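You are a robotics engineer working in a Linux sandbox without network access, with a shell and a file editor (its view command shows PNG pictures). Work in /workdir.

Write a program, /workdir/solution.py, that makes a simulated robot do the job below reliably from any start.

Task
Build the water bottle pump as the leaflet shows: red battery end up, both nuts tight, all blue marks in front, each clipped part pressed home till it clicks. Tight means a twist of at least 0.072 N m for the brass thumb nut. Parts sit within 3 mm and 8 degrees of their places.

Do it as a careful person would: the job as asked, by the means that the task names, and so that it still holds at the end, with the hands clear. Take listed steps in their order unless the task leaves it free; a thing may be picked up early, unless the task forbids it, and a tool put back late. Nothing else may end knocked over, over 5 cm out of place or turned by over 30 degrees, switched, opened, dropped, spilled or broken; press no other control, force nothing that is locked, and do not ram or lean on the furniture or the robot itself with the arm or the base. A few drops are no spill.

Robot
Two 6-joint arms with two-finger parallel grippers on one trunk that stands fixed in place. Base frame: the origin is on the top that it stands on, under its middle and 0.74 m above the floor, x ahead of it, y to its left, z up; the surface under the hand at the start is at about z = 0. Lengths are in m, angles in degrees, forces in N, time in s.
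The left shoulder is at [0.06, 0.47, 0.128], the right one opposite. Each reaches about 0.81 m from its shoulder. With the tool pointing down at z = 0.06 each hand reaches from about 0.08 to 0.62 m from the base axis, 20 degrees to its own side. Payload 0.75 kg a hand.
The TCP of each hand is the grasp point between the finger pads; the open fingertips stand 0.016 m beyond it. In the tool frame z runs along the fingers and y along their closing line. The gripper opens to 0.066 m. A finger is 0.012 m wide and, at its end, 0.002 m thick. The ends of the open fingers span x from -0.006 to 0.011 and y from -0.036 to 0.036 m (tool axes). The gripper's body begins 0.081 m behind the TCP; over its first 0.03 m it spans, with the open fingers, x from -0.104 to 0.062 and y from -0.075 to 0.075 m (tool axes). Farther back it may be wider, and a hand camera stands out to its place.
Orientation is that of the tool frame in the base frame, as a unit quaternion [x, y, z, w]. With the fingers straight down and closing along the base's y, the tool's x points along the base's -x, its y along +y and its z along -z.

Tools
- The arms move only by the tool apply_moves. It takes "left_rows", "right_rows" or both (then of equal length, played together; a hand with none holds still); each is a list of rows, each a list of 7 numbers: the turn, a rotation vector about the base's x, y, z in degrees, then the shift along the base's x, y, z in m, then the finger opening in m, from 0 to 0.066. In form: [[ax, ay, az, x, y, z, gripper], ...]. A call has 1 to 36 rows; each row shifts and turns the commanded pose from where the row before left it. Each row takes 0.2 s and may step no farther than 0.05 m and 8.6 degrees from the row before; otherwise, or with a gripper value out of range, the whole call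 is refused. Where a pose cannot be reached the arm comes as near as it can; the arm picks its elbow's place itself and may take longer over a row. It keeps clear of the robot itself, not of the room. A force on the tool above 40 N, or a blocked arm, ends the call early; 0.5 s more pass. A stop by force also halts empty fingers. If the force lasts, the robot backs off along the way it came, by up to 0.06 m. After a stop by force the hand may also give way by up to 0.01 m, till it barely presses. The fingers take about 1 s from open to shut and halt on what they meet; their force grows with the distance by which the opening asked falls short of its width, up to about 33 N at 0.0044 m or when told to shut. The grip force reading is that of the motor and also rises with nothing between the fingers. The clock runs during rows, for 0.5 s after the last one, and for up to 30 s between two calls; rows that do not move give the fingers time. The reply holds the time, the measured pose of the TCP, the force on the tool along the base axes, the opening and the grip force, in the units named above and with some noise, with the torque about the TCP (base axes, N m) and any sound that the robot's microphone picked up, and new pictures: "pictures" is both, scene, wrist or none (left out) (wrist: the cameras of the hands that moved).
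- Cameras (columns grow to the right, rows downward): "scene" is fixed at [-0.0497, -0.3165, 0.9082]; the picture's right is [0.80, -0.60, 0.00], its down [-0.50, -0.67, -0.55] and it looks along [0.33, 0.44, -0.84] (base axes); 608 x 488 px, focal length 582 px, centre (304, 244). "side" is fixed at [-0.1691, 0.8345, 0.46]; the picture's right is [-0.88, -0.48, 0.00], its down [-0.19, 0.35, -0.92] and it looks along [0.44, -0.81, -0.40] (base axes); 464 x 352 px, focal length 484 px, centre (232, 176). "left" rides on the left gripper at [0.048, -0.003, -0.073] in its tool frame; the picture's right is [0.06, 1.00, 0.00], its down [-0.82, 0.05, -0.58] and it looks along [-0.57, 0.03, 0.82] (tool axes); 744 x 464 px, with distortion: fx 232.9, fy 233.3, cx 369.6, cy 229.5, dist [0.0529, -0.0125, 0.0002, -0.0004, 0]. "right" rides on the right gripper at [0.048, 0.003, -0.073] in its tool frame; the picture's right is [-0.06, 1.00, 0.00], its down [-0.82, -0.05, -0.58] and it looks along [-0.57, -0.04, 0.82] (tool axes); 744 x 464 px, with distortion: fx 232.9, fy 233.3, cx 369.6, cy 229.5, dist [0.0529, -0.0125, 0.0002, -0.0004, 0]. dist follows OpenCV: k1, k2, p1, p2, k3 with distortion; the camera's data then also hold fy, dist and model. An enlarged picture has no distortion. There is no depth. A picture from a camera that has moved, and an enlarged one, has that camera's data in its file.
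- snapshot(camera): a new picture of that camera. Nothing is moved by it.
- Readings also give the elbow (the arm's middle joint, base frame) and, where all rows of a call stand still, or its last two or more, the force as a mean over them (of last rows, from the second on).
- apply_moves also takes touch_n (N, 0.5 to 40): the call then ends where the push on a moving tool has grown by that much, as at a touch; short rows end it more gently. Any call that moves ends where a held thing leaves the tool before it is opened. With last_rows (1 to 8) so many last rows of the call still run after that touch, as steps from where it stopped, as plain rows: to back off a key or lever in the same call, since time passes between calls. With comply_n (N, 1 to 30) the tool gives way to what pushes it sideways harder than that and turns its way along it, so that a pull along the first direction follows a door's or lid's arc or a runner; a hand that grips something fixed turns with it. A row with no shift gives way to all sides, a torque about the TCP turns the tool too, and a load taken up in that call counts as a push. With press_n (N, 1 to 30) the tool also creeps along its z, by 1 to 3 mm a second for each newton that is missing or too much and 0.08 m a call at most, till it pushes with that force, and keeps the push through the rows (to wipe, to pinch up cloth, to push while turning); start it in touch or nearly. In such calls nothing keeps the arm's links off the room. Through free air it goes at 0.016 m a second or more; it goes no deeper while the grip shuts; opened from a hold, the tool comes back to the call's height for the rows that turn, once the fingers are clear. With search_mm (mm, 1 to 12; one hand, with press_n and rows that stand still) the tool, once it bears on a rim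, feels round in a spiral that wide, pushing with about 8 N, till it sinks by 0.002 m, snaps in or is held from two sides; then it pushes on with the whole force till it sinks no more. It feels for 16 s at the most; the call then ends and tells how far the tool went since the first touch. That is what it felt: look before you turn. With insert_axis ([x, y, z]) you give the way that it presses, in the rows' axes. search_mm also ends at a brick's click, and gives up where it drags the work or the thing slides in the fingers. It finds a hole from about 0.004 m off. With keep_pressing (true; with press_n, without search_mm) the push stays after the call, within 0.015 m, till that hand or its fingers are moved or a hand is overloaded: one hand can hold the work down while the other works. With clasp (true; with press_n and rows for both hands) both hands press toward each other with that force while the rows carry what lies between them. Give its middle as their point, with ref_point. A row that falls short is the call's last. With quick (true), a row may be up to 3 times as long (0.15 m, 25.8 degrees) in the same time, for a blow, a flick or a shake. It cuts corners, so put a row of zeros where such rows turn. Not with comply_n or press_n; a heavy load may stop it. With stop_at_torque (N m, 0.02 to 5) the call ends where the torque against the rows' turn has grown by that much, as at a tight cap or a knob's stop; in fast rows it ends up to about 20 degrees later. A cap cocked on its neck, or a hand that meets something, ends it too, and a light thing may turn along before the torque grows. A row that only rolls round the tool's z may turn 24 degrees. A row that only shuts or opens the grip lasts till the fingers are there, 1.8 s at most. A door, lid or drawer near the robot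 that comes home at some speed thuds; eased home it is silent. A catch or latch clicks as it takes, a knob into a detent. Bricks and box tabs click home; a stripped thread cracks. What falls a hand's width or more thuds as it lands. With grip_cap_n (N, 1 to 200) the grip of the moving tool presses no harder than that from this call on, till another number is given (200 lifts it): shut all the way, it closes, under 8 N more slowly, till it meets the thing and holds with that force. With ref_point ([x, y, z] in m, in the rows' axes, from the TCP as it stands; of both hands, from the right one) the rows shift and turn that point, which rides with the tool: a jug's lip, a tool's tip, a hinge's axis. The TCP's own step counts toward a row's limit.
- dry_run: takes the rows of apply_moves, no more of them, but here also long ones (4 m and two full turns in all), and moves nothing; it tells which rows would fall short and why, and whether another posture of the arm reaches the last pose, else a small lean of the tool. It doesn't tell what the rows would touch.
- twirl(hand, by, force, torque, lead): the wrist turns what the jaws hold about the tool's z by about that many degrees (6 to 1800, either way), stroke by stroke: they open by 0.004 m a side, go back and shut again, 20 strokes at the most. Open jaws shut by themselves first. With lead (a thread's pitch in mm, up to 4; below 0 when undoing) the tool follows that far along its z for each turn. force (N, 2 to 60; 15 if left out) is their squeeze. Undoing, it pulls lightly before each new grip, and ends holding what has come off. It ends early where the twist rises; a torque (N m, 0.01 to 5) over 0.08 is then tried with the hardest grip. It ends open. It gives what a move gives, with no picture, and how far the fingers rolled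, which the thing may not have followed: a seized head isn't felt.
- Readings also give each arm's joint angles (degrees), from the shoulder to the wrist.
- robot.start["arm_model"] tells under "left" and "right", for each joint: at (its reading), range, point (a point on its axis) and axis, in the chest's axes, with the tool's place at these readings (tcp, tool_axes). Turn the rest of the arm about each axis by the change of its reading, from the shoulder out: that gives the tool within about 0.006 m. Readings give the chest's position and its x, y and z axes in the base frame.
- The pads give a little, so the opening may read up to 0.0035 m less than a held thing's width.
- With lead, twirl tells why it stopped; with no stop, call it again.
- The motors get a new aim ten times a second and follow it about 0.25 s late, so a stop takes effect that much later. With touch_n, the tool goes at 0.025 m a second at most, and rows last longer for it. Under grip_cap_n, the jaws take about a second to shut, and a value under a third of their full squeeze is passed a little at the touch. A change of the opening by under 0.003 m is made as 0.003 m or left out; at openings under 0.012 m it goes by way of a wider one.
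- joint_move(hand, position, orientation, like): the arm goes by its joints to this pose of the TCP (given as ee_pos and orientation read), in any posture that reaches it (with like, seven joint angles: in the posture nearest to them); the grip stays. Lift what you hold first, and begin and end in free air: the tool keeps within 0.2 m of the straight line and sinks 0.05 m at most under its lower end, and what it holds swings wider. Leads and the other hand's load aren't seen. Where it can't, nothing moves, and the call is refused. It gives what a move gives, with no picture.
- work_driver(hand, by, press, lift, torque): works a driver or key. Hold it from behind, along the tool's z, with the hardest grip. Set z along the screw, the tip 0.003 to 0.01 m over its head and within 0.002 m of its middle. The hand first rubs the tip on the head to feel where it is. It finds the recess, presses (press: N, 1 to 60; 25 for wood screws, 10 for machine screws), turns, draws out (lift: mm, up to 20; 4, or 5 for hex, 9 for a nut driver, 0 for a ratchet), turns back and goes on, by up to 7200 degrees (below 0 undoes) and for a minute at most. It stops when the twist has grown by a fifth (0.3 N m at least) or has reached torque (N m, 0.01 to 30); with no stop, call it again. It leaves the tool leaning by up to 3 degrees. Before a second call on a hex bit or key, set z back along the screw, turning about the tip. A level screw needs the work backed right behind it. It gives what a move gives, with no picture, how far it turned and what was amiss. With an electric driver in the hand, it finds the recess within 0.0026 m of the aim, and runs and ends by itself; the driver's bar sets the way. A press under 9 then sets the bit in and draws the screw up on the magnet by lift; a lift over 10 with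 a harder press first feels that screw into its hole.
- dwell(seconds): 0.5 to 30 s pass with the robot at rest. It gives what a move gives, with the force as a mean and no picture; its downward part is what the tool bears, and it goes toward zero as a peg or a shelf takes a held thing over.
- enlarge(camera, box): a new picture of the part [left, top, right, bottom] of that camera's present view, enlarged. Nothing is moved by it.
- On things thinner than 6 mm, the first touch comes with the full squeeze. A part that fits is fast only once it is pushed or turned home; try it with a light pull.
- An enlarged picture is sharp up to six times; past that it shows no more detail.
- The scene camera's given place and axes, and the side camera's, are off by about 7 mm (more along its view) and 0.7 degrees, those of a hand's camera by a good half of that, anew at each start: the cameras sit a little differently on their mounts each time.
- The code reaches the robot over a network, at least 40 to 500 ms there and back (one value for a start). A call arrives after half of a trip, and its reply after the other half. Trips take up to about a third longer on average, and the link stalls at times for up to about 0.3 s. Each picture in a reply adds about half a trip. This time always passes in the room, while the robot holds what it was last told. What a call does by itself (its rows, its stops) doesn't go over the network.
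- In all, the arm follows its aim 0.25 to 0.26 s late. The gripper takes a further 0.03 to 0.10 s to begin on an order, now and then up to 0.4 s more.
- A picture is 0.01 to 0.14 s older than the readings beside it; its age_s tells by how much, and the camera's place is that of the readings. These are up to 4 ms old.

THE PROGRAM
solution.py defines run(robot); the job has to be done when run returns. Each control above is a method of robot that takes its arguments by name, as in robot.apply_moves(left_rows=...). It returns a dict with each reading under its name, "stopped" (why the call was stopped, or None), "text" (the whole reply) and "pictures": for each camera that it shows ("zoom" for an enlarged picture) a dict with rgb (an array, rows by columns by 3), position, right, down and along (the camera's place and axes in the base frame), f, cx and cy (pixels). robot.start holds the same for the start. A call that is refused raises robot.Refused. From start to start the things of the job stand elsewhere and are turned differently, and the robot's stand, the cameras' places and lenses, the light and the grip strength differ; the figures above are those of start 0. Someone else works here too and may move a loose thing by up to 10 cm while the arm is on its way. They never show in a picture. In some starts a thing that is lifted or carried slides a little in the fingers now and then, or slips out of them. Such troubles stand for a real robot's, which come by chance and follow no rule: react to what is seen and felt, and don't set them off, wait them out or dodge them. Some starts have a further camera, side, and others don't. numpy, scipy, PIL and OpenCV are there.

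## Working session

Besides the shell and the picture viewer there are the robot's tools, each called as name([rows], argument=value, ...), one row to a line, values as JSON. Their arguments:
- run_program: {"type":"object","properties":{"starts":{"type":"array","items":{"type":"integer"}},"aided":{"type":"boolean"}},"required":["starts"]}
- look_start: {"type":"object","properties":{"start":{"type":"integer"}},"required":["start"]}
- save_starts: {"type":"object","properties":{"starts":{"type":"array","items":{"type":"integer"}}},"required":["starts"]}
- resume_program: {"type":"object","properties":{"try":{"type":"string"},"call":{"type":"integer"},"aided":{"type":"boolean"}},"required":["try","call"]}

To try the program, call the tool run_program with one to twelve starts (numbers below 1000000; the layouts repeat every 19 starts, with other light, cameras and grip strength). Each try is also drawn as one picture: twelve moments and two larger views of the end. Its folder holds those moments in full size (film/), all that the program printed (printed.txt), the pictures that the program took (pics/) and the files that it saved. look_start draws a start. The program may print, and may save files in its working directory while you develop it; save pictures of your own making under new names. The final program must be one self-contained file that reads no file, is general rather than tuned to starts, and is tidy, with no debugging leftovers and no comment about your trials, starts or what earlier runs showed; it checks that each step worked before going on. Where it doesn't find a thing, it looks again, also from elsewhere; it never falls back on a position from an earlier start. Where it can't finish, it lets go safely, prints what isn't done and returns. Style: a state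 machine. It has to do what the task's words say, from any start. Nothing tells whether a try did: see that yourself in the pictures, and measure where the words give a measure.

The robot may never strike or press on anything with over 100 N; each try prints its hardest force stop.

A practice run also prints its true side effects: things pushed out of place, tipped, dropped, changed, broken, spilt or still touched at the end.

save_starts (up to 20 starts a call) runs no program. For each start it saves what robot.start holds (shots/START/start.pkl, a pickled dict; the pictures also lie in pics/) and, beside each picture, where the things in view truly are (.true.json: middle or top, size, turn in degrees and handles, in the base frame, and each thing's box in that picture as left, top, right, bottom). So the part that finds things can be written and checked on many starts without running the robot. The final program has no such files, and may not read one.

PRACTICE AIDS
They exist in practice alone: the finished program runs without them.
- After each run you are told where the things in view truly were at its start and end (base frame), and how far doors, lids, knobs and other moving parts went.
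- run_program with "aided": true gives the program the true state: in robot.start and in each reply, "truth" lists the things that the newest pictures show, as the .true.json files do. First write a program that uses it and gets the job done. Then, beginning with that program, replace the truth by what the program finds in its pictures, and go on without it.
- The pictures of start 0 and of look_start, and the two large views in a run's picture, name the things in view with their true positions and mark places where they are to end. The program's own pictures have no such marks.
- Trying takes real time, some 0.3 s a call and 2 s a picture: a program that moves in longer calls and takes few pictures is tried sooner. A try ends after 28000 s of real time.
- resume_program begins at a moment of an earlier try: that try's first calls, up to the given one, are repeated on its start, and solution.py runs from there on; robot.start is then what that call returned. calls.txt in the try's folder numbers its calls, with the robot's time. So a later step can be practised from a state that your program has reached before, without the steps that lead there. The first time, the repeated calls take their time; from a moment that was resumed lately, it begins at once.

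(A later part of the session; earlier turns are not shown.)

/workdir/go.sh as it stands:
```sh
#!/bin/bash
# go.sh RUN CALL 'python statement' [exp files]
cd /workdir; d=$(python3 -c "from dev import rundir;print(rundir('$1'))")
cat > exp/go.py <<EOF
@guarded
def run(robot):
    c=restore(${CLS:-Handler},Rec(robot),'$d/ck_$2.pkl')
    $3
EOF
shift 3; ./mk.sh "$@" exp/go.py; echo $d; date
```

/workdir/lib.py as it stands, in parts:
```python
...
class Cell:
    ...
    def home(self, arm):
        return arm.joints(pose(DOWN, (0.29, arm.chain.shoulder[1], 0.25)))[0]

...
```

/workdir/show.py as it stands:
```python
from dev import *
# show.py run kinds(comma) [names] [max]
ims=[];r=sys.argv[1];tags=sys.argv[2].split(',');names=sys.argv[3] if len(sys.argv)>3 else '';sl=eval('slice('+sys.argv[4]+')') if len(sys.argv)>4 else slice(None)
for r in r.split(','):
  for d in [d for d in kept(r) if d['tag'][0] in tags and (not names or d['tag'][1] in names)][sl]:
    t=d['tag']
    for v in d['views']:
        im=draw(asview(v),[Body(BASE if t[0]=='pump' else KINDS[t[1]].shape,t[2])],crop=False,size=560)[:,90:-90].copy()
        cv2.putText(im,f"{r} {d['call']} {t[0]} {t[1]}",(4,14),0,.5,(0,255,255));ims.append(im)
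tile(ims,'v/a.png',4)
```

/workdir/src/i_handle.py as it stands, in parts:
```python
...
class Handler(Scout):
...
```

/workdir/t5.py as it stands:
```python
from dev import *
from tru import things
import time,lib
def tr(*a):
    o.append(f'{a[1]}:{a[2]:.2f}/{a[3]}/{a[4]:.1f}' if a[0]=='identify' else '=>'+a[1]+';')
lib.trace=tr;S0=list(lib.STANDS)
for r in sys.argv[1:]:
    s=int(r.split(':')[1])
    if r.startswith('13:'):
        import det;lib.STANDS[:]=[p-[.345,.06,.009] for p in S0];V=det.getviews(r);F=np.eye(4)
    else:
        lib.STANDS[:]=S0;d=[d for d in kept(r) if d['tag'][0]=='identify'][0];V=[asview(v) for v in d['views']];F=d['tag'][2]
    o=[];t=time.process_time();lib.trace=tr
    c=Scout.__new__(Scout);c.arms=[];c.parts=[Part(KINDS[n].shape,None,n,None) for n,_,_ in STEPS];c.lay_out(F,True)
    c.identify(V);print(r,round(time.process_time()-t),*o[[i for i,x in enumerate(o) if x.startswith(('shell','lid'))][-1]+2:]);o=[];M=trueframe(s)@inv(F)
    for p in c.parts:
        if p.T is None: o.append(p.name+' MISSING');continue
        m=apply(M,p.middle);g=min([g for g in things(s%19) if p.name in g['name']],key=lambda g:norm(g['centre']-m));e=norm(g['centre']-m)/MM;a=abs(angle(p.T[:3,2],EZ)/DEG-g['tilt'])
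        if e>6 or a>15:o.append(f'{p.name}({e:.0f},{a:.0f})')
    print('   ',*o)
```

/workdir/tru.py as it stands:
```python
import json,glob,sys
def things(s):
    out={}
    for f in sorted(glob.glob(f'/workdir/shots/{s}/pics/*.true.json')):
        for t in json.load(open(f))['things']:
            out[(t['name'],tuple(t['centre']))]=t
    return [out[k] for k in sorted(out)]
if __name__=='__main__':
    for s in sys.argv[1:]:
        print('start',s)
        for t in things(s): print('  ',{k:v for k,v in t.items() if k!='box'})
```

```bash
cd /workdir; grep -v -E "approach (2[0-9]|1[0-9]|[3-9][0-9]|9|4)\.|joint_move" runs/016_start3/log.txt | cut -c1-330 | sed -E 's/ cpu[0-9]+//; s/, /,/g'
```

```text
[112 228s] inspect valve 0.841 [0.85,0.84,0.84] [-0.33,-0.41,-1.03] [0.0,0.0,1.0]
[112 228s] plan valve 76 1.099 l(39,34 t0@42 x@164 p0 c0.0 o7.0) l(34,9 t0@0 x@90 p0 c0.0 o3.0)
[115 232s] last look valve 0.82 [-0.04,-0.14,0.0,-0.09,-0.18,-0.25]
[119 237s]   approach 0.0 [-0.23,0.64,0.19] [-0.2,0.01,0.22]
[120 238s] gripped 13.9 15.0 33.0
[122 239s] hold valve 0.768 69 [-0.05,-0.41,-0.01,-0.49,0.23,0.13] 13.9
[122 239s] CHECKPOINT held valve
[122 239s] plan valve 22 1.072 held l(34,9 t0@98 x@90 p0 c0 o3.0)
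[125 245s] hold valve 0.216 69 [-0.15,0.53,-0.0,-0.01,0.03,0.08] 13.9
[126 245s] pump 0.685 424 [-0.09,-0.09,0.09,-0.74,-0.58,-0.01]
[129 248s]   approach 8.1 [0.08,0.27,0.18] [-0.57,-0.55,0.15]
[130 249s]    lower 4.1 [-0.43,0.41,4.45,-0.72,-0.72,0.17] F [0.9,-0.6,1.7] w 13.9
[131 250s]    lower 0.1 [-0.29,0.01,2.03,-0.97,-0.8,0.18] F [0.9,-0.1,4.5] w 13.9
[132 251s]    lower -2.5 [-0.01,0.01,1.43,-0.16,-0.31,0.16] F [-3.8,5.6,1.8] w 13.9
[133 254s]    > apply_moves {'press_n': 25,'insert_axis': [0,0,-1]} None ["left joints allow a turn about the tool's z of: [140.0,-210.0]"]
[133 254s]    press [1.81,-2.59,0.1,-1.21,-1.05,0.18] F [-6.3,9.7,25.7] w 13.9
[134 256s]    open [4.5,-1.23,0.86,-1.29,-1.29,0.43] F [0.5,-0.8,0.7] w 20.8
[140 265s] RESULT valve 0.656 [0.09,-0.9,-0.08,0.87,-0.41,1.38]
[140 265s] CHECKPOINT fitted valve
[144 271s] inspect battery 0.747 [0.75,0.76,0.75] [-0.75,-0.5,0.59] [-0.0,-0.0,1.0]
[144 271s] plan battery 36 0.97 l(32,19 t0@-115 x@140 p0 c0.0 o7.0) l(34,7 t0@0 x@90 p0 c0.0 o3.0)
[147 278s] last look battery 0.739 [0.02,-0.1,-0.0,0.63,-0.08,-0.09]
[151 282s]   approach 0.0 [-0.59,-0.19,0.49] [-0.66,-0.71,-0.2]
[152 283s] gripped 16.8 17.8 32.4
[154 284s] hold battery 0.814 119 [-1.07,-0.22,-0.01,-0.46,1.18,0.17] 16.8
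[154 284s] CHECKPOINT held battery
[154 284s] plan battery 21 0.964 held l(34,7 t1@-144 x@90 p1 c0 o3.0)
[157 289s] hold battery 0.793 119 [0.04,0.06,-0.0,0.05,0.01,0.04] 16.8
[158 289s] pump 0.723 536 [-0.0,-0.05,1.13,-0.37,-0.19,-0.02]
[162 293s]    lower 12.0 [0.94,-0.63,12.3,0.35,0.23,-0.58] F [1.4,-2.9,0.9] w 16.8
[163 294s]    lower 8.0 [0.84,-1.03,7.78,0.19,0.23,-0.57] F [1.1,-2.6,1.3] w 16.8
[164 295s]    lower -2.5 [0.92,-1.88,0.32,-0.29,-0.11,-0.54] F [1.5,-2.2,10.8] w 16.8
[165 298s]    > apply_moves {'press_n': 25,'insert_axis': [0,0,-1]} None ["left joints allow a turn about the tool's z of: [140.0,-200.0]"]
[165 298s]    press [2.54,-10.02,-9.88,-2.69,-1.46,-0.53] F [-1.5,0.9,22.4] w 16.8
[166 300s]    open [2.82,-10.11,-9.79,-2.69,-1.62,-0.69] F [0.0,-1.3,0.2] w 23.4
[173 309s] RESULT battery 0.822 [-0.08,-0.18,-0.02,0.4,-0.3,0.59]
[173 309s] CHECKPOINT fitted battery
[177 316s] inspect head 0.753 [0.76,0.76,0.76] [0.03,-0.43,0.04] [0.0,-0.0,1.0]
[177 316s] plan head 40 1.043 l(35,36 t0@-25 x@166 p0 c0.0 o7.0) l(34,10 t0@0 x@-90 p0 c0.0 o3.0)
[180 321s] last look head 0.671 [-0.02,-0.03,-0.0,-0.1,0.12,-0.34]
[184 326s]   approach 0.0 [-0.94,0.38,0.43] [-0.13,-0.36,0.0]
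[185 327s] gripped 25.1 26.0 33.1
[187 328s] hold head 0.572 238 [0.21,-0.12,-0.03,-0.19,0.19,-0.1] 25.1
[187 328s] CHECKPOINT held head
[187 328s] plan head 22 1.023 held l(34,10 t0@26 x@90 p0 c0 o3.0)
[192 336s] hold head 0.442 236 [-0.1,-0.02,0.0,0.01,0.01,-0.02] 25.1
[193 336s] pump 0.65 274 [-0.07,0.1,1.41,-0.55,-1.07,-0.03]
[197 340s]    lower 7.0 [0.95,-0.7,6.88,0.12,-0.59,-0.75] F [0.1,-0.3,1.5] w 25.1
[198 341s]    lower 3.0 [1.16,-0.41,2.98,0.12,-0.59,-0.74] F [-0.9,-0.1,2.6] w 25.1
[199 342s]    lower -2.5 [1.46,-0.62,1.48,0.12,-0.59,-0.82] F [0.0,0.3,12.4] w 25.1
[200 345s]    > apply_moves {'press_n': 25,'insert_axis': [0,0,-1]} None ["left joints allow a turn about the tool's z of: [140.0,-210.0]",'heard: snap']
[200 345s]    press [1.19,-2.65,-5.25,-1.07,-1.35,-0.87] F [-5.5,7.1,22.7] w 25.1
[201 347s]    open [1.79,-3.23,-5.18,-1.3,-1.6,-0.86] F [1.0,-1.9,0.6] w 32.0
[207 356s] RESULT head 0.529 [-0.02,-0.22,0.01,0.82,0.8,0.63]
[207 356s] CHECKPOINT fitted head
[211 363s] inspect motor 0.639 [0.64,0.65,0.64] [0.79,0.37,0.3] [-1.0,0.0,0.0]
[211 363s] plan motor 163 3.679 l(24,15 t47@-36 x@115 p45 c0.25 o4.5) l(34,10 t45@-90 x@-90 p45 c0.25 o3.0)
[214 370s] last look motor 0.693 [0.11,0.09,0.2,0.56,-0.5,-0.23]
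[218 375s]   approach 0.0 [-0.72,-1.07,0.97] [-0.49,-0.38,-0.95]
[219 376s] gripped 22.4 24.0 33.2
[221 377s] hold motor 0.679 108 [0.11,-0.9,0.06,-1.55,0.23,-0.27] 22.4
[221 377s] CHECKPOINT held motor
[221 377s] plan motor 11 2.262 held l(34,11 t45@-90 x@-90 p45 c0 o3.0)
[227 388s] hold motor 0.567 108 [0.13,0.15,0.03,0.05,-0.02,0.03] 22.4
[228 388s] pump 0.633 205 [0.02,0.03,0.51,0.14,-0.36,-0.01]
[231 391s]   approach 7.4 [0.76,-1.08,2.12] [0.13,0.35,0.02]
[232 392s]    lower 3.4 [1.39,-1.35,6.47,0.11,0.35,0.03] F [-3.0,3.4,-1.2] w 22.4
[233 410s]    > apply_moves {'press_n': 10,'search_mm': 4,'insert_axis': [0,0,-1]} None ["left joints allow a turn about the tool's z of: [260.0,-80.0]",'the left tool went since the first touch: [-0.0017,0.0011,-0.0012]']
[233 410s]    search [4.06,-5.36,3.53,-1.84,-0.93,1.53] F [4.5,-2.8,7.9] w 22.4
[234 413s]    > apply_moves {'press_n': 25,'insert_axis': [0,0,-1]} None ["left joints allow a turn about the tool's z of: [250.0,-90.0]"]
[234 413s]    press [4.82,-15.67,-0.08,-4.7,-2.21,1.28] F [-1.5,3.8,26.3] w 22.4
[235 414s]    open [-2.98,-4.58,-33.73,-0.91,-0.24,0.62] F [2.2,0.2,2.9] w 29.7
[241 423s] RESULT motor 0.125 [-2.03,-4.13,0.03,3.59,3.73,-0.19]
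[241 423s] CHECKPOINT fitted motor
[245 430s] inspect spacer 0.738 [0.75,0.75,0.75] [-0.76,-0.45,0.59] [-0.0,0.0,1.0]
[245 430s] plan spacer 79 1.095 l(30,25 t0@165 x@136 p0 c0.0 o7.0) l(34,12 t0@0 x@-90 p0 c0.0 o3.0)
[248 435s] last look spacer 0.657 [-0.03,-0.09,-0.0,0.3,0.06,0.11]
[252 440s]   approach 0.0 [-0.12,-0.32,-0.58] [-0.14,-0.16,0.08]
[253 441s] gripped 10.9 11.9 32.8
[255 442s] hold spacer 0.518 70 [-0.12,-2.05,0.0,-1.92,0.33,-0.16] 10.9
[255 442s] CHECKPOINT held spacer
[255 442s] plan spacer 23 1.087 held l(34,12 t2@-86 x@-90 p2 c0 o3.0)
[258 449s] hold spacer 0.476 70 [0.14,-0.04,0.0,-0.03,-0.17,0.1] 10.9
[259 449s] pump 0.609 377 [-0.16,-0.02,0.92,0.0,-0.29,-0.03]
[263 453s]    lower 75.0 [0.03,-0.45,75.72,0.13,-0.11,0.11] F [2.6,-2.9,1.9] w 10.9
[264 454s]    lower 71.0 [0.24,-0.29,69.92,0.13,-0.11,0.12] F [2.1,-3.1,1.7] w 10.9
[265 456s]    lower 46.0 [-0.15,-2.67,48.47,-0.83,-0.62,0.2] F [1.1,-1.0,3.6] w 10.9
[266 457s]    lower 21.0 [0.6,-2.69,24.37,-0.5,-0.45,0.42] F [0.4,-0.2,1.9] w 10.9
[267 476s]    > apply_moves {'press_n': 10,'search_mm': 4,'insert_axis': [0,0,-1]} None ["left joints allow a turn about the tool's z of: [310.0,-30.0]",'the left tool went since the first touch: [0.0015,0.0011,-0.0016]']
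[267 476s]    search [2.24,-1.24,-1.04,-0.51,-0.3,0.16] F [-0.3,0.3,11.7] w 10.9
[268 479s]    > apply_moves {'press_n': 25,'insert_axis': [0,0,-1]} None ["left joints allow a turn about the tool's z of: [310.0,-30.0]"]
[268 479s]    press [3.34,-6.21,-6.91,-2.18,-1.55,0.3] F [-4.3,4.9,24.7] w 10.9
[269 481s]    open [3.24,-6.6,-6.5,-2.18,-1.55,0.3] F [0.7,-1.7,0.7] w 17.8
[275 491s] RESULT spacer 0.784 [0.36,-0.76,-0.06,0.92,0.5,-0.04]
[275 491s] CHECKPOINT fitted spacer
[279 498s] inspect spacer 0.71 [0.72,0.73,0.72] [-0.11,-0.5,1.82] [-0.0,0.0,1.0]
[279 498s] plan spacer 64 1.094 l(30,31 t0@171 x@149 p0 c0.0 o7.0) l(34,5 t0@0 x@90 p0 c0.0 o3.0)
[282 503s] last look spacer 0.64 [-0.02,-0.1,-0.0,-0.09,-0.06,0.01]
[286 507s]   approach 0.0 [0.26,-0.04,0.85] [0.07,-0.2,0.57]
[287 508s] gripped 10.6 11.9 33.2
[289 510s] hold spacer 0.503 69 [0.18,-2.11,0.01,-2.3,0.03,-0.17] 10.2
[289 510s] CHECKPOINT held spacer
[289 510s] plan spacer 22 1.103 held l(34,5 t2@85 x@90 p2 c0 o3.0)
[292 514s] hold spacer 0.57 67 [0.09,0.04,0.0,0.1,-0.07,-0.1] 10.2
[293 514s] pump 0.687 330 [-0.23,-0.1,1.39,-0.4,-0.21,-0.04]
[297 519s]    lower 75.0 [-0.44,-0.49,73.05,0.23,0.5,-0.76] F [5.5,-8.5,1.9] w 10.2
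[298 520s]    lower 71.0 [0.05,-1.02,69.15,0.23,0.5,-0.75] F [5.4,-9.0,2.4] w 10.2
[299 522s]    lower 46.0 [1.07,-6.2,67.43,-2.41,-1.25,-1.12] F [1.2,-2.4,11.2] w 10.2
[300 527s]    > apply_moves {'press_n': 10,'search_mm': 4,'insert_axis': [0,0,-1]} stopped in row 3 (left hand): it sank and bears again,or is held from two sides; the commanded pose is now the measured one ["left joints allow a turn about the tool's z of: [140.0,-200.0]",'the left tool went since the first touch: [
[300 527s]    search [0.43,-6.4,-0.15,-1.99,-1.18,-0.69] F [0.4,-0.6,4.3] w 10.2
[301 530s]    > apply_moves {'press_n': 25,'insert_axis': [0,0,-1]} None ["left joints allow a turn about the tool's z of: [140.0,-200.0]"]
[301 530s]    press [-0.44,-30.37,-6.52,-7.02,-3.65,-1.88] F [3.2,-9.9,25.1] w 10.2
[302 530s]    open [0.63,-9.53,-37.53,-3.1,-1.55,-0.84] F [0.7,-0.6,2.3] w 17.2
[308 539s] RESULT spacer 0.809 [0.18,0.07,-0.05,-1.29,-0.52,-0.11]
[308 539s] CHECKPOINT fitted spacer
[312 546s] inspect circuit 0.531 [0.54,0.54,0.54] [-0.15,-0.76,0.16] [0.0,0.0,1.0]
[312 546s] plan circuit 4 0.978 l(39,25 t0@58 x@90 p0 c0.0 o7.0) l(34,8 t0@0 x@90 p0 c0.0 o3.0)
[315 552s] last look circuit 0.648 [0.06,0.04,-0.11,-0.37,-0.15,-0.12]
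[319 556s]   approach 0.0 [-0.27,-0.52,0.44] [-0.28,0.01,0.17]
[320 558s] gripped 39.3 40.1 33.0
[322 559s] hold circuit 0.592 559 [-0.12,-0.26,0.12,-0.17,0.43,0.11] 39.3
[322 559s] CHECKPOINT held circuit
[322 559s] plan circuit 2 0.954 held l(34,8 t0@-173 x@90 p0 c0 o3.0)
[325 564s] hold circuit 0.595 560 [-0.16,-0.1,-0.13,-0.01,-0.02,-0.03] 39.3
[326 564s] pump 0.674 67 [-0.04,0.01,-0.07,-0.14,-0.47,0.0]
[330 568s]    lower 8.0 [-0.18,-0.16,8.06,-0.86,-0.54,0.48] F [1.9,-3.5,1.3] w 39.3
[331 569s]    lower 4.0 [0.16,-0.83,5.52,-1.19,-0.7,0.33] F [2.0,-2.0,1.3] w 39.3
[332 570s]    lower -2.5 [0.59,-1.37,0.88,-1.34,-0.87,0.43] F [0.2,-1.4,7.5] w 39.3
[333 573s]    > apply_moves {'press_n': 25,'insert_axis': [0,0,-1]} None ["left joints allow a turn about the tool's z of: [140.0,-210.0]"]
[333 573s]    press [5.91,-3.37,-19.37,-2.62,-2.35,0.67] F [1.4,-1.8,13.5] w 20.1
[334 575s]    open [6.66,-3.24,-19.19,-2.54,-2.6,0.52] F [0.9,-0.4,0.4] w 46.5
[340 584s] RESULT circuit 0.573 [0.06,-0.2,0.21,0.23,-0.92,0.69]
[340 584s] CHECKPOINT fitted circuit
[345 597s] inspect nut 0.688 [0.69,0.69,0.69] [0.36,-0.82,-0.33] [0.0,-0.0,1.0]
[345 597s] plan nut 44 1.341 l(23,-2 t0@-58 x@120 p0 c0.0 o4.5) l(34,12 t0@0 x@180 p0 c0.0 o3.0)
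[349 609s] last look nut 0.577 [-0.05,-0.06,-0.0,-1.28,0.09,0.11]
[353 614s]   approach 0.0 [-0.26,-0.27,-0.77] [-0.43,-0.22,0.09]
[354 615s] gripped 12.5 14.5 32.9
[356 616s] hold nut 0.658 73 [0.12,0.04,-0.02,-0.39,0.15,-1.07] 12.5
[356 616s] CHECKPOINT held nut
[356 616s] plan nut 23 1.094 held l(34,12 t1@-80 x@90 p1 c0 o3.0)
[359 621s] hold nut 0.722 72 [-0.01,0.44,-0.0,0.1,0.02,-0.01] 12.5
[360 621s] pump 0.516 162 [0.12,0.15,0.78,-0.13,-1.21,0.09]
[364 625s]    lower 6.5 [1.25,-0.78,8.22,-0.4,0.07,-0.19] F [2.6,-2.4,3.9] w 12.5
[365 626s]    lower 2.5 [1.21,0.01,4.7,-0.4,-0.09,-0.17] F [0.8,-1.2,5.9] w 12.5
[366 627s]    lower -2.5 [1.21,0.12,4.54,-1.04,-0.43,-0.08] F [1.6,-0.7,9.4] w 12.5
[367 644s]    > apply_moves {'press_n': 10,'search_mm': 4,'insert_axis': [0,0,-1]} None ["left joints allow a turn about the tool's z of: [130.0,-210.0]",'the left tool went since the first touch: [0.0005,-0.0007,-0.0006]']
[367 644s]    search [1.74,-0.6,4.13,-1.12,-0.51,0.09] F [1.5,0.7,11.1] w 12.5
[368 727s]    > twirl {'hand': 'left','by': 1800,'force': 20,'torque': 0.1,'lead': 0.7} the twist at the wrist rose to the torque asked for ['fingers rolled: 143.0','strokes: 5','stopped: the twist at the wrist rose to the torque asked for']
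[368 727s]    twirl [7.07,-1.91,5.81,-0.72,-1.82,-82.52] F [0.1,0.5,0.5] w 65.7
[369 728s]    open [7.61,-2.87,5.79,-0.8,-2.09,-82.51] F [1.7,-1.7,0.3] w 19.1
[375 739s] RESULT nut 0.564 [0.79,0.21,-0.07,1.18,1.17,4.09]
[375 739s] CHECKPOINT fitted nut
[380 752s] inspect nut 0.745 [0.77,0.76,0.76] [0.93,-1.77,-0.2] [0.0,-0.0,1.0]
[380 752s] plan nut 43 1.398 l(23,-7 t0@-61 x@-48 p0 c0.0 o7.0) l(34,5 t0@0 x@180 p0 c0.0 o3.0)
[384 766s] last look nut 0.628 [-0.02,-0.08,0.0,-1.34,0.8,0.55]
[388 770s]   approach 0.0 [0.01,-0.52,1.13] [-0.65,-0.19,0.37]
[389 771s] gripped 13.5 14.5 32.9
[391 772s] hold nut 0.693 78 [0.25,0.55,-0.02,0.14,0.13,-0.31] 13.5
[391 772s] CHECKPOINT held nut
[391 772s] plan nut 22 1.076 held l(34,5 t0@79 x@180 p0 c0 o3.0)
[394 782s] hold nut 0.661 73 [-0.11,-0.27,0.0,0.13,0.01,-0.22] 12.5
[395 782s] pump 0.534 301 [0.01,0.04,-1.25,0.08,-0.83,-0.0]
[399 786s]    lower 6.5 [1.25,-0.73,10.88,-0.79,0.02,0.2] F [2.1,-2.5,-0.6] w 12.5
[400 803s]    > apply_moves {'press_n': 10,'search_mm': 4,'insert_axis': [0,0,-1]} None ["left joints allow a turn about the tool's z of: [230.0,-120.0]",'the left tool went since the first touch: [-0.0004,0.0025,-0.0005]']
[400 803s]    search [1.93,0.24,8.7,-2.43,-0.88,-1.02] F [-3.7,2.5,7.6] w 12.5
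[401 854s]    > twirl {'hand': 'left','by': 1800,'force': 20,'torque': 0.1,'lead': 0.7} the grip shut on nothing ['fingers rolled: 8.0','strokes: 1','stopped: the grip shut on nothing']
[401 854s]    twirl [4.24,0.35,12.02,-1.07,-0.68,-56.18] F [0.1,-1.4,0.5] w 0.0
[402 856s]    > twirl {'hand': 'left','by': 1800,'force': 20,'torque': 0.1,'lead': 0.7} the jaws are shut,and hold nothing ['fingers rolled: 0.0','strokes: 0','stopped: the jaws are shut,and hold nothing']
[402 856s]    twirl [4.24,0.35,12.02,-1.07,-0.68,-56.18] F [1.0,-1.3,0.6] w 0.0
[403 858s]    > twirl {'hand': 'left','by': 1800,'force': 20,'torque': 0.1,'lead': 0.7} the jaws are shut,and hold nothing ['fingers rolled: 0.0','strokes: 0','stopped: the jaws are shut,and hold nothing']
[403 858s]    twirl [4.24,0.35,12.02,-1.07,-0.68,-56.18] F [1.0,-2.2,1.9] w 0.0
[404 860s]    > twirl {'hand': 'left','by': 1800,'force': 20,'torque': 0.1,'lead': 0.7} the jaws are shut,and hold nothing ['fingers rolled: 0.0','strokes: 0','stopped: the jaws are shut,and hold nothing']
[404 860s]    twirl [4.24,0.35,12.02,-1.07,-0.68,-56.18] F [1.3,-2.5,2.2] w 0.0
[405 862s]    open [4.24,0.35,12.02,-1.07,-0.68,-56.18] F [2.1,-2.5,0.2] w 21.1
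[411 868s] RESULT nut 0.0 [3.1,5.75,-0.55,-2.23,1.47,-2.56]
[411 868s] CHECKPOINT fitted nut
```

```bash
cd /workdir && export OMP_NUM_THREADS=1 OPENBLAS_NUM_THREADS=1
python3 show.py 16 hold,pump spacer,nut,motor; python3 -c "
from tru import things
print([t['centre'] for t in things(3) if 'leaf' in t['name']])"
```

```text
[]
```

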